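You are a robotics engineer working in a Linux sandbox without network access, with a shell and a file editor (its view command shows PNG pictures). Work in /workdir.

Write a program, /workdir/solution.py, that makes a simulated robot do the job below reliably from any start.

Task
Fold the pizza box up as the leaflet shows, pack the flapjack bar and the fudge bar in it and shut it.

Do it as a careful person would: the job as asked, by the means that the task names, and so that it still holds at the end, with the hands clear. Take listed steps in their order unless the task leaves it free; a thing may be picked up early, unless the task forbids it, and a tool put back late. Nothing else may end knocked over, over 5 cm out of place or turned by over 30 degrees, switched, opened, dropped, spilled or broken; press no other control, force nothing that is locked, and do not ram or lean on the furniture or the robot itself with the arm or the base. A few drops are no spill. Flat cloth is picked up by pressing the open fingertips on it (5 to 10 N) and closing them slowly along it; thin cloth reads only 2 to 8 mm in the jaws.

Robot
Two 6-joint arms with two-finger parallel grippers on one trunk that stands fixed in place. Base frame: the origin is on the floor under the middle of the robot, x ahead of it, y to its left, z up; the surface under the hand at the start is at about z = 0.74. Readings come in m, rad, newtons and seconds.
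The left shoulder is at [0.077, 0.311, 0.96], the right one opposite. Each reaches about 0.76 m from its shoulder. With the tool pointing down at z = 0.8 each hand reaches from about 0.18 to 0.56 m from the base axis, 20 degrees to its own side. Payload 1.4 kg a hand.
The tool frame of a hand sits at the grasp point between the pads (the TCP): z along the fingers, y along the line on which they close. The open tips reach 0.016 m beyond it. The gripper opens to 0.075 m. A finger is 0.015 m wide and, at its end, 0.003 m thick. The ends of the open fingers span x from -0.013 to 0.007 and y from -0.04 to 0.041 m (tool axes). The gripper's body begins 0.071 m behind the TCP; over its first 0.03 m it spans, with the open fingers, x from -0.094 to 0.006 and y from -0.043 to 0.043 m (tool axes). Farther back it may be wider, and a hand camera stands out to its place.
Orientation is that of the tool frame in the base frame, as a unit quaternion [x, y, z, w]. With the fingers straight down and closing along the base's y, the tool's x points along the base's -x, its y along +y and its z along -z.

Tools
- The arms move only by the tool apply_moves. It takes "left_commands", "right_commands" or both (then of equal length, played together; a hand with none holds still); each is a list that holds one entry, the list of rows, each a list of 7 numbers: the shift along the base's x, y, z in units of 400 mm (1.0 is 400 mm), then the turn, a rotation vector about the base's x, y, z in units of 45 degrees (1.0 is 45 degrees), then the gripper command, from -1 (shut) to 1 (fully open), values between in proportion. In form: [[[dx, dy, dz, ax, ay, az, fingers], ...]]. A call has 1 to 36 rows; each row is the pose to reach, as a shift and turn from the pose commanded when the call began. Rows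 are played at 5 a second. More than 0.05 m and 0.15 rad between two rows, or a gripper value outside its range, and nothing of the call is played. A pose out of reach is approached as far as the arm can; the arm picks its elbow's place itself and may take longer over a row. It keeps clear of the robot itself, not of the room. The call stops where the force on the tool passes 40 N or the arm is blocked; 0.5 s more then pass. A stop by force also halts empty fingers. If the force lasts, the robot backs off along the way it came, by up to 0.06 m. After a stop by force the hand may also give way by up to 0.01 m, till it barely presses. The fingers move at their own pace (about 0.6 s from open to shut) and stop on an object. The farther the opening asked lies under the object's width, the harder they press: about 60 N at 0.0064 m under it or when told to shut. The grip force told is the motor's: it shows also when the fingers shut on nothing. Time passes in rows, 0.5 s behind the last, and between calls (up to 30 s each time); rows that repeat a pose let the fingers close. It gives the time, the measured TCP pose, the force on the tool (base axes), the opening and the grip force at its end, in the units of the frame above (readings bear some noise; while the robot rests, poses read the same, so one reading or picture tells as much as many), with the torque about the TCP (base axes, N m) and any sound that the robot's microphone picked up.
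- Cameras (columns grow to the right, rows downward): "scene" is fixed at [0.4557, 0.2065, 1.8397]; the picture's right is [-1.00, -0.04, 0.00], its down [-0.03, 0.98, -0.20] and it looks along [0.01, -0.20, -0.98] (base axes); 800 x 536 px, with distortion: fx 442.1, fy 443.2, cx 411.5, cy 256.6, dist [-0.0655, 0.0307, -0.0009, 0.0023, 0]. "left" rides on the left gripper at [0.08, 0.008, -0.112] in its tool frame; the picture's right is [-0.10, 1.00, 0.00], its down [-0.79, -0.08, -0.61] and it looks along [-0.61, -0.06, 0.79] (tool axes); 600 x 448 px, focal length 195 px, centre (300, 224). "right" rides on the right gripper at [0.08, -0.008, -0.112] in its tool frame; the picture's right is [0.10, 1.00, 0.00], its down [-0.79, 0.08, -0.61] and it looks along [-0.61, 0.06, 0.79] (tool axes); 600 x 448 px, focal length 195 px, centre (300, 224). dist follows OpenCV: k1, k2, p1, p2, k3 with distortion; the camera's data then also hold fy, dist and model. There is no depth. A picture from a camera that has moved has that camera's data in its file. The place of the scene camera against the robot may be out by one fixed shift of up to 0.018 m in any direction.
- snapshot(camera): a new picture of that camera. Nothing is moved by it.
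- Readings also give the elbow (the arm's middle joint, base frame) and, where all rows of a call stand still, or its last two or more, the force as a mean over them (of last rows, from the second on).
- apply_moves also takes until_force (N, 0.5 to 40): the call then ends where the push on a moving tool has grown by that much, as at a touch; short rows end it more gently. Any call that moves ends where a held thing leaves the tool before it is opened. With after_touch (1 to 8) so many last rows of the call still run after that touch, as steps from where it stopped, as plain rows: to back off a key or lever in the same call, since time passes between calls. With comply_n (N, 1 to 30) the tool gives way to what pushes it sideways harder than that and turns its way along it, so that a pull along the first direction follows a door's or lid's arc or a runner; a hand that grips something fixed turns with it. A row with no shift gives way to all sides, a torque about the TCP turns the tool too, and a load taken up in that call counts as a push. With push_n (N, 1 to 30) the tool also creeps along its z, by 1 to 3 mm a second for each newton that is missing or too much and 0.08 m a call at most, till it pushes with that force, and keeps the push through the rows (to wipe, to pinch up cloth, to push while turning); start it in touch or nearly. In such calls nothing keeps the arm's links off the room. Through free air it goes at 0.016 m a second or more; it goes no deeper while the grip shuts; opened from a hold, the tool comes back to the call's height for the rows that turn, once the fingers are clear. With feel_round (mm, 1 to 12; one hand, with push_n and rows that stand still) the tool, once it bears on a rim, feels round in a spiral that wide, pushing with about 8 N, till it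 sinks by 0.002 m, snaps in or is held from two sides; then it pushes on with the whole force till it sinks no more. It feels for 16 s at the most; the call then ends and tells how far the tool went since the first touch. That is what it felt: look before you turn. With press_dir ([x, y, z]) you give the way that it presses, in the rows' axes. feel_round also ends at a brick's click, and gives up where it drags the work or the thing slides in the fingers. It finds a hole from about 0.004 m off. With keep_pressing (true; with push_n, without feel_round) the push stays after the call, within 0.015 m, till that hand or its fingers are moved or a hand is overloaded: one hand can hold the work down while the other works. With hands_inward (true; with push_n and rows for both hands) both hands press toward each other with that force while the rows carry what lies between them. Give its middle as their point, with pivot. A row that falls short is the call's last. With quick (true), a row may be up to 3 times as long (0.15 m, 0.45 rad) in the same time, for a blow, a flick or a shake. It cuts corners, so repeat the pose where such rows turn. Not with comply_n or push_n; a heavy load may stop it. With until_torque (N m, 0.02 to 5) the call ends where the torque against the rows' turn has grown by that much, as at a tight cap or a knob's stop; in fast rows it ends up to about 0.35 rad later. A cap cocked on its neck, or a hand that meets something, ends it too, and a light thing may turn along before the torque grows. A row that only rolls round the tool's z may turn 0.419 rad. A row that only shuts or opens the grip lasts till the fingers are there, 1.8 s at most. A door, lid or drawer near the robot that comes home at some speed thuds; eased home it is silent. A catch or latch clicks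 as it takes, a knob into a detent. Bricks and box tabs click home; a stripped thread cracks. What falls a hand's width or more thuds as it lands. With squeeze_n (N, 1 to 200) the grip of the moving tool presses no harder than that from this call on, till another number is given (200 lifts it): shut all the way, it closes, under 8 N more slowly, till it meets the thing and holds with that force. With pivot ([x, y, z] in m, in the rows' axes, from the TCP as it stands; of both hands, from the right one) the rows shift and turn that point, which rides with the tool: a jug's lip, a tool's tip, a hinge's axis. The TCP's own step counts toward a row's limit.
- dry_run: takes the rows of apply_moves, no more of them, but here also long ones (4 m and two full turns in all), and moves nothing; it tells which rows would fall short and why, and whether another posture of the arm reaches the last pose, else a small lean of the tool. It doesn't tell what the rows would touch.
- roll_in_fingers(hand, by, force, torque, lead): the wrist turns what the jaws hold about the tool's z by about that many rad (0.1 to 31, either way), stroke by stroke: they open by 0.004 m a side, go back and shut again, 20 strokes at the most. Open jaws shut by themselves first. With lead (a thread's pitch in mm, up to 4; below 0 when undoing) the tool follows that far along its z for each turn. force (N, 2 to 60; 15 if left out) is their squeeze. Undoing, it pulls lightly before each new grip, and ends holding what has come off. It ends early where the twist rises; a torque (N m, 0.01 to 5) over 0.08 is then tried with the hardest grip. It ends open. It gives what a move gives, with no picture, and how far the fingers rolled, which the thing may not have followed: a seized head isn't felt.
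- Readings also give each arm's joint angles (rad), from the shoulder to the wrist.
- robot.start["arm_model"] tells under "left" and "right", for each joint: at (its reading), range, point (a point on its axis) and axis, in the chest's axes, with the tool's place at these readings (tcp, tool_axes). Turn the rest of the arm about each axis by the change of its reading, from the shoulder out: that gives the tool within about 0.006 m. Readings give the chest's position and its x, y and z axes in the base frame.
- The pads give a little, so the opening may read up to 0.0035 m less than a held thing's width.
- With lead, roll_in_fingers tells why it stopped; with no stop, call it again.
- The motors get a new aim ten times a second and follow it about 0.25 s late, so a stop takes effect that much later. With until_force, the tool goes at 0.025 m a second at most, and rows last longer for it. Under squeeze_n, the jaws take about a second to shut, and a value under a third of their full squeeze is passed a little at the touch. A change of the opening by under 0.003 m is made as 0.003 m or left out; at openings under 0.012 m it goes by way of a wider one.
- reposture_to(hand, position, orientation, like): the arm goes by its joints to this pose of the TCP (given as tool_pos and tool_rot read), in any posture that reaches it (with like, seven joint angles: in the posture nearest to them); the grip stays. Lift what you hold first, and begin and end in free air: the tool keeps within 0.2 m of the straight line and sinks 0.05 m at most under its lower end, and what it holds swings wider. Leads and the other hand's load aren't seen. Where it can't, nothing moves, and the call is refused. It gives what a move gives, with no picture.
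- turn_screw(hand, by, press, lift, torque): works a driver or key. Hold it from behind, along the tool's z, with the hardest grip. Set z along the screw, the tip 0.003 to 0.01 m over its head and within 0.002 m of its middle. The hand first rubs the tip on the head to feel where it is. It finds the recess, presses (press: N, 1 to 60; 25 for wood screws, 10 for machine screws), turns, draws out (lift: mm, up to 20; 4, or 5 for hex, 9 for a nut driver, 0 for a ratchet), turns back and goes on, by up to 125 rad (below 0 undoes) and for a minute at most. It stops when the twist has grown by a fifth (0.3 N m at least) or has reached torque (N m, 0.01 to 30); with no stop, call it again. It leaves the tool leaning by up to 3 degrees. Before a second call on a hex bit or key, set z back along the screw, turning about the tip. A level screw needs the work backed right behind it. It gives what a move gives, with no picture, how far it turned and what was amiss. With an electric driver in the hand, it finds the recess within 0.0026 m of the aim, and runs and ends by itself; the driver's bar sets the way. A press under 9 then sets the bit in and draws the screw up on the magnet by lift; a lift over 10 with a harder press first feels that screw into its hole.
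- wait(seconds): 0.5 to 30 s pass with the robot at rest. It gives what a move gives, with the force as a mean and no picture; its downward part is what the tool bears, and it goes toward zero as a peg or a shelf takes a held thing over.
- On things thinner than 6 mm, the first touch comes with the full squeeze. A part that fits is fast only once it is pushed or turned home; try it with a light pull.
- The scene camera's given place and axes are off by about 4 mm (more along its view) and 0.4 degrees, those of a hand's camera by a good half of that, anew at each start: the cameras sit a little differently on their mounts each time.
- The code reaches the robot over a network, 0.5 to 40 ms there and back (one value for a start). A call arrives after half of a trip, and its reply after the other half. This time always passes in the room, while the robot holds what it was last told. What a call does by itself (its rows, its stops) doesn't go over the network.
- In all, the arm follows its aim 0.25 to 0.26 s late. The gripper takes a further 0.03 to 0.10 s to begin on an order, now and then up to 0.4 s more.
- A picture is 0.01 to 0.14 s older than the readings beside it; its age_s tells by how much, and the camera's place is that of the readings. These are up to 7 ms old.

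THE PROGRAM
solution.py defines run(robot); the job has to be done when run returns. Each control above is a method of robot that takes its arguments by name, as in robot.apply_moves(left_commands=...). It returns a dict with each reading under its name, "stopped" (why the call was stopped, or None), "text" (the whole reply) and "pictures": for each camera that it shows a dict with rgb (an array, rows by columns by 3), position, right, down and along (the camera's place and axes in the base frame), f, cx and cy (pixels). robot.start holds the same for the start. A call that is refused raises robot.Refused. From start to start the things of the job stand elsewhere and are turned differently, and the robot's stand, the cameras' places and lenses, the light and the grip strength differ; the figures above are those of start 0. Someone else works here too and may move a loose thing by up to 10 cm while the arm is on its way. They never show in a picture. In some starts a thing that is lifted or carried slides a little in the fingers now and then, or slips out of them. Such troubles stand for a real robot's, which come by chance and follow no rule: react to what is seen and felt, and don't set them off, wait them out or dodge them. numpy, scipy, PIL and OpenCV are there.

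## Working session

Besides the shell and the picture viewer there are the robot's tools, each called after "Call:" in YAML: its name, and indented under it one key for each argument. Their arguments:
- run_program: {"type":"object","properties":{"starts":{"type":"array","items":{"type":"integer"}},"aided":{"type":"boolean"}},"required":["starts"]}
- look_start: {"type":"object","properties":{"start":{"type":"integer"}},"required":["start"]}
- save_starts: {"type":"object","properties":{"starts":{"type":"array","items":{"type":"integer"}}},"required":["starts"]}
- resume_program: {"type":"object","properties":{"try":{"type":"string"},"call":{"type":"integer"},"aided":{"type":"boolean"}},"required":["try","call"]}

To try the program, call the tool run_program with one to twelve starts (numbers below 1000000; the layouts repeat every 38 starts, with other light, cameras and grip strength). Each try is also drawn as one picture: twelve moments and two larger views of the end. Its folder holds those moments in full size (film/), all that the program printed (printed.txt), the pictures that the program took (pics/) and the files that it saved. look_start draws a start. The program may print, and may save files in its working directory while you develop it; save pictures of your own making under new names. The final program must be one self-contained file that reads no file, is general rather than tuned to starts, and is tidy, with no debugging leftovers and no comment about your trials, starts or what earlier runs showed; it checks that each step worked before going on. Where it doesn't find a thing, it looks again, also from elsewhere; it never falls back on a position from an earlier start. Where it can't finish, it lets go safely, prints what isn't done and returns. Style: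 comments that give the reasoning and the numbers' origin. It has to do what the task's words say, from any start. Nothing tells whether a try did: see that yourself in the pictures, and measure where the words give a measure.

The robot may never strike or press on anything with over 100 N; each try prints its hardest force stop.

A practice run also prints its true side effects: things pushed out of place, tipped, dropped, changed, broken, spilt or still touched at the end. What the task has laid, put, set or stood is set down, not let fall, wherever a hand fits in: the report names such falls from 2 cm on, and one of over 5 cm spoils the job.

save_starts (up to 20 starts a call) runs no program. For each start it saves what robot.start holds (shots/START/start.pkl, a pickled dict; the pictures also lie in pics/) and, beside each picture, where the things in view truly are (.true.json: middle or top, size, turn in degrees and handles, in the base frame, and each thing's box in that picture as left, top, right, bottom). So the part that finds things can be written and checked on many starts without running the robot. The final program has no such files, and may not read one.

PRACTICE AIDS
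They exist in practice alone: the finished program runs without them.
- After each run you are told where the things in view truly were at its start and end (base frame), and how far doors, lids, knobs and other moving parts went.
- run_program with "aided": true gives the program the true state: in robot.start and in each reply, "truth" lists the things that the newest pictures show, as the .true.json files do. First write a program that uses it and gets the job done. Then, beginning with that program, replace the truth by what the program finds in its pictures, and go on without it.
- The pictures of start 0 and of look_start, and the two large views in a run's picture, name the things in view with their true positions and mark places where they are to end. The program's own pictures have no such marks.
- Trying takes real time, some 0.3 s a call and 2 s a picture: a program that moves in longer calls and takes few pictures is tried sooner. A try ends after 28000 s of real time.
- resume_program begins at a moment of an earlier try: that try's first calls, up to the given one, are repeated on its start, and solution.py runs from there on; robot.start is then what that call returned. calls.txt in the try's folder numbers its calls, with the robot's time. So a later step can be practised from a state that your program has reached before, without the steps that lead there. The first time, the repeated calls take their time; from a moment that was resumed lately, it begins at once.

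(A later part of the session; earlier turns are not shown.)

```bash
cd /workdir && cat src/j_job.py src/d_est.py dev/dbg.py src/g_place.py
```

```text
# ---------------------------------------------------------------- the job
# plan(body, state, draws) gives (worth, ...); do(body, plan) carries it out; a plan worth less than `good` asks for a better place; `unease` ranks the places.
Step=namedtuple('Step','name plan do good unease')
EARS,WINGS=('bear+','bear-','fear+','fear-'),('wing+','wing-')
def pinching(name,least,most,good,unease):
    return Step('pinch '+name,lambda b,st,draws:plan_pinch(b,st,name,draws),lambda b,plan:fold_flap(b,name,plan[1],least,most),good,unease)
def scooping(verb,name,unease,goal,force,seconds):
    return Step(verb+name,lambda b,st,draws:plan_scoop(b,st,name,goal,draws),lambda b,plan:scoop(b,name,plan,goal,force,seconds),6,unease)
def sweeping(verb,name,unease,goal,seconds):
    return Step(verb+name,lambda b,st,draws:plan_ear(b,st,name,goal,draws),lambda b,plan:fold_ear(b,name,plan,goal,seconds),5,unease)
def next_step(b):
    """The first thing that is still to be done. An angle that is aimed for is eased by 2 degrees with each go, down to what will just do."""
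    st=b.est.box(); a=st.ang
    def lacks(step,name,aim,least): return a[name]<max(aim-2*b.tries[step+name],least)
    if not b.locked:
        if not handles(st): return pinching(max(SIDES,key=lambda n:plan_pinch(b,st,n)[0]+a[n]-3*b.tries['pinch '+n]),66,145,0,FOR_TRAY)
        for n in SIDES:
            if lacks('pinch ',n,66,55) and max(a['fear'+n[-1]],a['bear'+n[-1]])<30: return pinching(n,66,145,6,FOR_TRAY)
        for n in SIDES:
            if max(a['fear'+n[-1]],a['bear'+n[-1]])<30 and lacks('crease ',n,83,76): return scooping('crease ',n,FOR_TRAY,150,24,4)
        for n in EARS:
            if lacks('turn ',n,*((84,74) if n[0]=='b' else (76,70))): return sweeping('turn ',n,FOR_TRAY,*((160,4) if n[0]=='b' else (142,2)))
        if a['front']+bend(st,'inner')<24: return pinching('inner',24,78,-6,FOR_TRAY)
        for n in SIDES:
            if not wedged(st) and lacks('true ',n,85,79): return scooping('true ',n,FOR_TRAY,102,0,1)
        return Step('roll the front',plan_roll,roll_over,6,FOR_TRAY)
    if lid_angle(st)<11:
        for n in EARS[:2]:
            if lacks('true ',n,88,82): return sweeping('true ',n,FOR_TRAY,166,4)
        for n in WINGS:
            if lacks('pinch ',n,66,55): return pinching(n,66,145,6,FOR_WINGS)
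        for n in WINGS:
            if lacks('crease ',n,89,83): return scooping('crease ',n,FOR_WINGS,158,0,5)
        if lacks('pinch ','flap',48,40): return pinching('flap',48,102,6,FOR_LID)
        return Step('raise the back',lambda b,st,draws:plan_raise(b,st,80,draws),lambda b,plan:raise_lid(b,plan,80),4,FOR_LID)
    for n in BARS:
        if n not in b.room.bars and n not in b.packed: return Step('find the '+n,lambda b,st,draws:(0,),lambda b,plan:seek_bar(b,n),0,None)
        if n not in b.packed: return Step('pack the '+n,lambda b,st,draws:(0,),lambda b,plan:pack_bar(b,n),0,None)
    if lid_angle(st)<174 or a['flap']<80: return Step('shut the lid',plan_shut,shut_lid,6,FOR_LID)
def take_step(b,step):
    """Plan the step, move the box first if that gives the hands more room, and do it."""
    st=b.est.box(); plan=step.plan(b,st,100)
    if -40<plan[0]<step.good: plan=max(plan,step.plan(b,st,220),key=lambda f:f[0])
    if plan[0]<step.good and b.tries['shift for '+step.name]<2:
        log(step.name,'only %.0f'%plan[0]); b.tries['shift for '+step.name]+=1; place=find_place(b,st,step,plan[0])
        if place is not None: return shift_box(b,place)
    b.tries[step.name]+=1; told(b,step,plan)
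    if plan[0]<-14: raise Stuck('there is no room for it')
    step.do(b,plan)
def come_clear(b):
    """End all pushing and lift both hands off the work."""
    for h in HANDS:
        let_go(b,h); pt=b.here(h)
        if pt.point(TIP)[2]<TABLE+70: pt=pt.but(w=max(pt.w,20)); b.go(h,pt,pt.but(Z*(TABLE+80-pt.point(TIP)[2])),step=14,squeeze_n=200,again=1,carry_on=True)
def do_job(b):
    """Returns what could not be done, or None."""
    survey(b); lost=False; troubles=0
    while troubles<25:
        try:
            if lost: lost=False; refind(b)
            step=next_step(b)
            if step is None: return None
            if b.tries[step.name]>=6: break
            take_step(b,step)
        except Stuck as why: log('STUCK',why); troubles+=1; lost=isinstance(why,Lost); come_clear(b)
    return next_step(b).name
def run(robot):
    b=Body(robot); work(b)
def work(b):
    try: left=do_job(b)
    except(Stuck,b.robot.Refused) as why: left=str(why)
    come_clear(b)
    for h in HANDS:
        if b.room: b.play({h:b.route(h,rest_pose(h))[1]},squeeze_n=200)
    print('Not done: %s, and what follows it.'%left if left else 'The box is folded, packed and shut.')
ARM={'left':NB,'right':NB+28}; SCENE=NB+56
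def arm_pose(h,q,e):
    p0,R0,pts,ax=forward(h,q); qq=q+e[:6]; qq[1:5]+=e[18:22]*weight_torque(pts,ax,R0)
    p,R,_,_=forward(h,qq); Rb=turn(e[15:18])
    return Rb@(p-pts[0])+pts[0]+e[12:15]+e[22:25]-p0,turn(e[25:28])@Rb@R@R0.T
LOCAL=np.array([0.9]*3+[0.004]*3)
class Belief:
    def __init__(s,start):
        arm=np.r_[[0.004,0.008,0.008,0.05,0.04,0.04],[2]*3,[0.005]*3,[25,25,6],[0.008,0.012,0.003],[0.002,0.002,0.007,0.009],LOCAL]
        s.x=np.zeros(SCENE+6); s.x[2]=TABLE
        s.P=np.diag(np.r_[[30,30,0.2,0.001,0.001,0.1],[0.002]*len(HINGES),arm,arm,[10,10,10,0.007,0.007,0.007]]**2)
        s.free=np.ones(len(HINGES),bool); s.hue={c:25. for c in('left','right','scene')}
        for h in HANDS:
            o=ARM[h]; s.x[o+18:o+22]=[0.002,0.001,0.013,0.02]; s.x[o+16]=-0.012; s.x[o+1]=-0.008
            q=np.delete(start[h+'_joint angles'],2)
            s.update(lambda x:arm_pose(h,q,x[o:o+28])[0],range(o,o+28),np.zeros(3),[4,4,4])
    def jac(s,f,cols):
        y=f(s.x); H=np.zeros((len(y),len(s.x)))
        for i in cols:
            x=s.x.copy(); x[i]+=1e-4; H[:,i]=(f(x)-y)/1e-4
        return y,H
    def update(s,f,cols,value,sd):
        y,H=s.jac(f,cols); S=H@s.P@H.T+np.diag(np.square(sd)); K=s.P@H.T@np.linalg.inv(S)
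        s.x=s.x+K@(value-y); s.P=s.P-K@S@K.T
    def box(s): return box_from(s.x)
    def loosen(s,place=0,yaw=0,creases=0):
        """Allow for a slide of the box and for a change in the creases that have been folded."""
        i=np.r_[0,1,5,6:NB]; s.P[i,i]+=np.r_[place,place,np.radians(yaw),np.radians(creases)*s.free*(abs(s.x[6:NB])>0.05)]**2
    def locate(s,place,sd):
        for i,value,spread in((0,place[0],sd),(1,place[1],sd),(5,np.radians(place[2]),sd/150)): s.put(i,value,spread)
    def doubt(s,name): i=6+HINGES.index(name); return np.degrees(np.sqrt(s.P[i,i]))
    def put(s,i,value,sd): s.x[i]=value; s.P[i,:]=0; s.P[:,i]=0; s.P[i,i]=sd*sd
    def expect(s,name,deg,sd): s.put(6+HINGES.index(name),np.radians(deg),np.radians(sd))
    def fix(s,angles):
        for name,deg in angles.items(): s.expect(name,deg,0.7); s.free[HINGES.index(name)]=False
    def moved(s,h,amount):
        i=np.arange(ARM[h]+22,ARM[h]+28); k=np.exp(-amount)
        s.x[i]*=k; s.P[i,:]*=k; s.P[:,i]*=k; s.P[i,i]+=(1-k*k)*LOCAL**2
    def true(s,h,p,R,x=None):
        x=s.x if x is None else x
        dp,dR=arm_pose(h,inverse(h,p,R),x[ARM[h]:ARM[h]+28]); return p+dp,dR@R
    def joints(s,h,p,R):
        q=inverse(h,p,R)
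        for _ in range(3):
            dp,dR=arm_pose(h,q,s.x[ARM[h]:ARM[h]+28]); q=inverse(h,p-dp,dR.T@R)
        return q
    def camera(s,name,pic,tool,x):
        p,R=cam_of(pic); p=p*1000
        if name=='scene': return p+x[SCENE:SCENE+3],turn(x[SCENE+3:])@R
        tp,tR=s.true(name,*tool,x); o=ARM[name]; M=tR@turn(x[o+9:o+12])@tool[1].T
        return tp+tR@x[o+6:o+9]+M@(p-tool[0]),M@R
    def view(s,name,pic,tool):
        vw=View(pic,s.hue[name]); vw.name,vw.tool=name,tool; vw.p,vw.R=s.camera(name,pic,tool,s.x); return vw
    def see(s,vw,ranges=(20,14,9,6,4,3),tries=5):
        """Take in a picture. True: it fits. False: it shows that the box is not as believed. None: too little of the box shows."""
        name=vw.name; p0,R0=s.camera(name,vw.pic,vw.tool,s.x); pivot=p0 if name=='scene' else s.true(name,*vw.tool)[0]
        def f(x):
            p,R=s.camera(name,vw.pic,vw.tool,x); D=R@R0.T
            return np.r_[x[:NB],p+D@(pivot-p0)-pivot,(D[2,1]-D[1,2])/2,(D[0,2]-D[2,0])/2,(D[1,0]-D[0,1])/2]
        y0,H=s.jac(f,range(SCENE,SCENE+6) if name=='scene' else range(ARM[name],ARM[name]+28)); H[:NB,:NB]=np.eye(NB)
        C=H@s.P@H.T+np.diag(np.r_[np.zeros(NB),[0.2]*3,[0.0007]*3]**2)+np.eye(NB+6)*1e-12
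        unsure=[i for i in range(6,NB) if C[i,i]>np.radians(3.5)**2]; spread={}
        def refine(y):
            y,Cp=fit(vw,y0,C,p0,R0,pivot,ranges[-2:],y)
            for i in unsure: y[i],spread[i]=scan(vw,y,i,y0[i],np.sqrt(C[i,i]))
            return fit(vw,y0,C,p0,R0,pivot,ranges[-3:],y) if unsure else (y,Cp)
        y,Cp=refine(fit(vw,y0,C,p0,R0,pivot,ranges[:-2])[0])
        if vw.share<0.72:
            first=best=(vw.score,y); L=np.linalg.cholesky(C); dice=np.random.default_rng(0)
            for _ in range(tries):
                start=y0+L@dice.normal(size=len(y0)); start[6:NB]=first[1][6:NB]; y,_=fit(vw,y0,C,p0,R0,pivot,ranges,start)
                if vw.score>best[0]: best=(vw.score,y)
                if vw.share>0.75: break
            y,Cp=fit(vw,y0,C,p0,R0,pivot,ranges[-2:],best[1]) if best is first else refine(best[1])
        if vw.count<20 or vw.share<0.55: return False if vw.miss>25 else None
        K=s.P@H.T@np.linalg.inv(C); s.x=s.x+K@(y-y0); P=s.P-K@(C-Cp)@K.T; s.P=(P+P.T)/2
        for i in unsure:
            if spread[i]>np.radians(3.5): s.put(i,s.x[i],spread[i])
        return True
import pickle,builtins,os,time
np.set_printoptions(suppress=True,linewidth=200,precision=1)
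TRUE={'front':'front wall','top':'wall top','inner':'inner wall','back':'back wall','lid':'lid','flap':'lid flap','side+':'right side','side-':'left side','fear+':'right front ear','fear-':'left front ear','bear+':'right back ear','bear-':'left back ear','wing+':'right lid wing','wing-':'left lid wing'}
_f=open('out.txt','w')
_stuck=[0]
def log(*a): _stuck[0]+=a[:1]==('STUCK',); builtins.print(*a,file=_f,flush=True)
def I(v): return ','.join('%.0f'%x for x in np.ravel(v)).replace('-0','0')
def I1(v): return ','.join('%.1f'%x for x in np.ravel(v))
def fmt(r): return '%.0f:'%r[0]+','.join(x[0] if isinstance(x,str) else I(x) for x in r[1])
def tdict(r): return {t['name'].replace('pizza box ',''):t for t in r.get('truth',[])}
def tang(r):
    T=tdict(r); return {n:T[m]['now'] for n,m in TRUE.items() if m in T}
def truth_state(r):
    T=tdict(r)
    if 'pizza box' not in T: return None
    c=np.array(T['pizza box']['centre'])*1000; a=T['pizza box']['yaw']-90
    st=State([c[0],c[1],740],rot(Z,a),tang(r)); st.tilt=T['pizza box']['tilt']
    A=[];Bq=[]
    for n in('front','back','side+','side-'):
        if TRUE[n] in T: A.append([*PANELS[n][1],0]); Bq.append(np.array(T[TRUE[n]]['pivot'])*1000)
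    if len(A)>=3 and st.tilt<1:
        A=np.array(A+[[0,0,0]]);Bq=np.array(Bq+[c]); a=A[:,0]+1j*A[:,1]; b=Bq[:,0]+1j*Bq[:,1]
        th=np.angle(((b-b.mean())*np.conj(a-a.mean())).sum()); cc=b.mean()-a.mean()*np.exp(1j*th)
        st.c[:2]=cc.real,cc.imag; st.R=turn([0,0,th])
    return st
_was={}; _shot=[None]; _cnt=[0]; _priors=[]
def tell(r): _shot[0]=r; _priors.clear()
def tstr(r):
    st=truth_state(r); out=[]
    for k,v in tang(r).items():
        if abs(v-_was.get(k,0))>=1.5: out.append('%s=%.0f'%(k,v)); _was[k]=v
    if st:
        B=np.r_[st.c[:2],azimuth(st.R[:,0])]
        if (abs(B-_was.get('B',0))>[4,4,2]).any(): out.append('B'+I(B)); _was['B']=B
        if st.tilt: out.append('TILT%s'%st.tilt)
    return ' '.join(out)
def rep(b,h,tag='',at=None):
    st=b.est.box(); me=b.here(h); aim=b.aim[h]; at=aim.at if at is None else at
    loc=lambda p:(p-st.c)@st.R
    log('   ',tag,h[0],I(loc(me.point(at))),'e',I(loc(me.point(at))-loc(aim.point(at)) if getattr(b,'err_t',0)!=b.last['time_s'] else -b.err@st.R),'F',I(np.array(b.last[h+'_force'])@st.R),'w%.0f/%.0f'%(b.width(h),b.last[h+'_finger_force']),'|',tstr(b.last))
def draw(st,vw,sc=1):
    im=cv2.resize(vw.pic['rgb'][...,::-1],None,fx=sc,fy=sc); A=measure(st,vw,st.frames(),3)
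    if A is None: return im
    E,q,n,idx,sil,ppm,d,good=A
    for qq,s,g in zip(q,sil,good): cv2.circle(im,tuple(int(x) for x in (qq+0.5)*sc),1,((255,0,0) if s else (255,255,0)) if g else (0,0,255),-1)
    return im
_STD=('stops so far','stopped in row','time_s','left_','right_','chest','right joints','left joints')
_note0=Body.note
def _note(s):
    _note0(s)
    x=[l for l in s.last['text'].split('\n') if not l.startswith(_STD)]
    if x or s.last['stopped']: log('   !!',(s.last['stopped'] or '').replace('the force on the tool passed its','').replace('; the commanded p','|')[11:62],[l.replace('hand out of reach, approached as far as the arm can','OOR')[:130] for l in x] or '')
Body.note=_note
_see0=Belief.see
def _see(s,vw,*a,**k):
    _priors.append((s.x.copy(),s.P.copy(),a,k)); return _see0(s,vw,*a,**k)
Belief.see=_see
def record(b,vw,seen):
    _cnt[0]+=1; st=b.est.box(); T=truth_state(_shot[0]); bad=[]
    vw.p,vw.R=b.est.camera(vw.name,vw.pic,vw.tool,b.est.x)
    if T:
        d=way(place_of(T),place_of(st))
        if (abs(d)>[9,9,2]).any(): bad.append('B'+I(d))
    bad+=['%s:%.0f~%.0f'%(n,st.ang[n],b.est.doubt(n)) for n,a in tang(_shot[0]).items() if abs(st.ang[n]-a)>(4.5 if n not in('top','inner') else 12)]
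    im=draw(st,vw); cv2.putText(im,'v%d'%_cnt[0],(250,16),0,0.55,(0,255,255),1); cv2.imwrite('v%03d_%s.jpg'%(_cnt[0],vw.name),im,[1,80])
    pickle.dump((vw.name,{**vw.pic,'rgb':cv2.imencode('.png',vw.pic['rgb'])[1]},vw.tool,[(x,P.astype(np.float32),a,k) for x,P,a,k in _priors[:3]],T and(place_of(T),T.ang)),open('v%03d.pkl'%_cnt[0],'wb'))
    log('  v%d%s'%(_cnt[0],vw.name[0]),{True:'',False:'FAIL',None:'none'}[seen],'%.2f/%d'%(vw.share,vw.count),tstr(_shot[0]) if T else '~'+bstr(st),'ERR '+' '.join(bad) if bad else '')
_bel={}
def bstr(st):
    out=[]
    for k,v in st.ang.items():
        if abs(v-_bel.get(k,0))>=2.5: out.append('%s=%.0f'%(k,v)); _bel[k]=v
    if (abs(place_of(st)-_bel.get('B',0))>[5,5,2]).any(): out.append('B'+I(place_of(st))); _bel['B']=place_of(st)
    return ' '.join(out)
_n=[0]
def told(b,step,plan):
    log('#%s'%step.name,fmt(plan) if len(plan)>1 and plan[1] else plan[0],'hold '+I(plan[2]) if len(plan)>2 and plan[2] else '','t%.0f cpu%.0f'%(b.last['time_s'],time.process_time()))
_take0=take_step
def take_step(b,step):
    if b.tries[step.name]>=4 or _stuck[0]>=5: log('GIVE UP',step.name); b.tries[step.name]=9; return
    _n[0]+=1; save(b,str(_n[0])); log('@%d %s'%(_n[0],b.last['time_s'])); _take0(b,step)
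def save(b,name):
    d={k:v for k,v in b.__dict__.items() if k not in('robot','last','vw')}; est=d.pop('est'); aim=d.pop('aim'); d['room']=d['room'].__dict__
    pickle.dump((d,est.__dict__,{h:a.__dict__ for h,a in aim.items()}),open('ck_%s.pkl'%name,'wb'))
def load(robot,path):
    b=Body.__new__(Body); d,e,aim=pickle.load(open(path,'rb')); b.__dict__.update(d); b.robot=robot; b.last=robot.start
    r=Room.__new__(Room); r.__dict__.update(b.room); b.room=r
    b.est=Belief.__new__(Belief); b.est.__dict__.update(e); b.aim={}
    for h,a in aim.items(): b.aim[h]=Pt.__new__(Pt); b.aim[h].__dict__.update(a)
    return b
def resume(robot,run,n):
    global survey
    import glob
    b=load(robot,glob.glob('/workdir/runs/%03d_*'%run)[0]+'/ck_%d.pkl'%n); survey=lambda b:None; _n[0]=n-1; return b
def tbar(name):
    t=tdict(_shot[0]).get(name+' bar'); return 'true '+I([*np.array(t['centre'])*1000,t['yaw'],t.get('tilt',0)]) if t else ''
# ---------------------------------------------------------------- moving the box about
SIDES=('side+','side-')
def wall_pose(st,name,h,sign,along,pitch,slant,w=30,up=0):
    """The jaws astride a standing wall, 17 mm down from its top."""
    a=st.ang[name]; return Jaws(st,name,h,sign,along,pitch).pose(0,arc(36,a)+[0,up],a-90+slant,w)
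def handles(st): return [n for n in SIDES if st.ang[n]>50]
def plan_shift(b,st,goal,draws=100):
    """The best grip on a side wall for the way to the goal, or for as much of it as one grip can do."""
    here=place_of(st); best=(-np.inf,)
    for part in(1,0.7,0.45,0.25):
        states=[st,placed(st,here+way(here,goal)*part)]; cards=[Card(s) for s in states]
        def score(name,*how):
            keys=[(wall_pose(s,name,*how,up=up),c,(name,)) for up in(0,45) for s,c in zip(states,cards)]
            return rate(b,how[0],keys)-0.05*abs(how[3])-0.25*abs(how[4])-0.03*abs(how[2])
        value,how=search(score,handles(st),list(HANDS),[1,-1],(-55,55),(-45,45),(-15,20),draws=2*draws)
        best=max(best,(min(value,3)+part,how,part),key=lambda f:f[0])
        if value>3: break
    return best
def drag(b,h,start,end,press):
    """Slide a thing under the fingertips, which grip better than the table does (friction 0.7 or more against 0.55). Returns how far they went."""
    shift=follow(b,h,[start.but(Z*14)],step=14); push=(0.55*unit(end.point()-start.point())-Z)*press
    down=start.but(shift*0.7,f=-Z*press); b.go(h,down,down,step=6); before=b.here(h).point(start.at); rep(b,h,'on')
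    last=end.but(shift*0.7,f=push); b.go(h,down.but(f=push),last,last,step=12); moved=b.here(h).point(start.at)-before; rep(b,h,'dragged')
    b.go(h,end.but(Z*5),end.but(Z*60),step=14); return moved
def plan_slide(b,st,goal,draws=100):
    """The flat blank is slid by the middle of its area, 65 mm behind the middle of the floor, so that it hardly turns."""
    there=placed(st,[*goal[:2],place_of(st)[2]]); cards=[Card(st),Card(there)]
    def score(h,u,v,*lean):
        keys=[(hold_pose(s,h,u,v,0,*lean,up=up),c,('base','back')) for up in(0,50) for s,c in zip((st,there),cards)]
        return rate(b,h,keys)-0.05*np.hypot(*lean[:2])-0.01*abs(lean[2])-0.1*np.hypot(u+65,v)
    return *search(score,list(HANDS),(-120,0),(-50,50),(-20,45),(-30,30),(-100,100),draws=2*draws),there
def slide_blank(b,goal):
    value,(h,u,v,*lean),there=plan_slide(b,b.est.box(),goal); log('slide',I(place_of(b.est.box())),'->',I(goal),'%.0f'%value,h,I([u,v,*lean]))
    if value<-8: raise Stuck('no hand can slide the blank')
    make_way(b,OTHER[h]); b.travel(h,hold_pose(b.est.box(),h,u,v,0,*lean,up=60)); st=observe(b,h)
    moved=drag(b,h,*(hold_pose(s,h,u,v,0,*lean) for s in(st,there)),9)
    b.est.locate(place_of(st)+moved*[1,1,0],12); review(b,h,{})
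def shift_box(b,goal):
    """Slide the box to the goal by a side wall."""
    if not handles(b.est.box()): return slide_blank(b,goal)
    for _ in range(4):
        st=b.est.box()
        if np.linalg.norm(way(place_of(st),goal)*[1,1,3])<20: return
        value,how,part=plan_shift(b,st,goal); h=how[1]; log('shift',I(place_of(st)),'->',I(goal),fmt((value,how)),how[0],part)
        if value<-8: raise Stuck('no hand can take the box by a wall')
        let_go(b,h); make_way(b,OTHER[h]); b.travel(h,wall_pose(st,*how,w=45,up=45))
        st=observe(b,h); here=place_of(st); change=way(here,goal)*part; grasp=wall_pose(st,*how); shut=grasp.but(w=0)
        b.go(h,wall_pose(st,*how,w=45,up=45),grasp,step=14,free=True); b.play({h:between(grasp,shut,4)+[shut]*3},squeeze_n=12); rep(b,h,'grasp')
        states=[placed(st,here+change*t) for t in np.linspace(0,1,int(np.linalg.norm(change*[1,1,4])/14)+2)]
        arrived=b.play({h:[wall_pose(s,*how,w=0,up=4) for s in states]+[wall_pose(states[-1],*how,w=0)]*2}); rep(b,h,'there')
        end=states[-1] if arrived else min(states,key=lambda s:np.linalg.norm(wall_pose(s,*how).tcp-b.here(h).tcp))
        b.go(h,wall_pose(end,*how,w=30),wall_pose(end,*how,w=45,up=45),step=12,squeeze_n=200,again=1,carry_on=True)
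        b.est.locate(place_of(end),7); review(b,h,{})
def rim_points(st):
    """Points along all edges of the card, in the box's own frame."""
    F=frames(st.ang); return np.array([F[NAMES[int(i)]][1]+F[NAMES[int(i)]][0][:,:2]@(u,v) for i,u,v,_,_ in SAMP[::4]])
def elbow_room(b,points,place):
    """How far (mm) the card at this place keeps from the chest, the leaflet and each bar, and from hanging too far over the table's edge."""
    P=points@rot(Z,place[2]).T+[*place[:2],TABLE]; solid=beyond(P,b.room.solids()).min(0); edge=b.room.on_table(P)
    return np.r_[solid-[10,20,10,10][:len(solid)],edge.min()+65,edge[points[:,0]>-95].min()+25]
def find_place(b,st,step,now):
    """A place to which the box can be slid and where the step has more room than `now`. The likeliest places are tried first."""
    here=place_of(st); points=rim_points(st); tight=np.minimum(elbow_room(b,points,here)-3,0); best=(now+4,None); tried=[]
    places=PLACES if handles(st) else PLACES[PLACES[:,2]==60]*[1,1,0]+here*Z
    for place in places[np.argsort(step.unease(places)+(0.01 if handles(st) else 0.1)*np.linalg.norm((places-here)*[1,1,2],axis=1))]:
        if any(np.linalg.norm((place-p)*[1,1,2.5])<38 for p in tried+[here]) or elbow_room(b,points,place).min()<0: continue
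        if any((elbow_room(b,points,here+way(here,place)*t)<tight).any() for t in(0.5,0.25,0.75,0.12,0.37,0.62,0.87)): continue
        tried.append(place); best=max(best,(step.plan(b,placed(st,place),70)[0],place),key=lambda f:f[0])
        if best[0]>=step.good+3*(len(tried)<5) and best[1] is not None or len(tried)>=16: break
    log('  places',len(tried),'best %.0f'%best[0])
    return best[1]
PLACES=np.stack(np.meshgrid(np.arange(320,581,15.),np.arange(-230,71,15.),np.arange(15,126,7.5)),-1).reshape(-1,3)
def unease(u,middle,spread):
    """Ranks places by how far the box's point `u` along its length, and its heading, are from the middle of a region where the planners find most room."""
    def rank(places):
        a=np.radians(places[:,2]); return (((places+u*np.c_[np.cos(a),np.sin(a),0*a]-middle)/spread)**2).sum(1)
    return rank
FOR_TRAY,FOR_WINGS,FOR_LID=unease(0,(415,-70,75),(45,110,40)),unease(-240,(365,-150,55),(40,70,28)),unease(0,(430,-50,90),(80,120,15))
```

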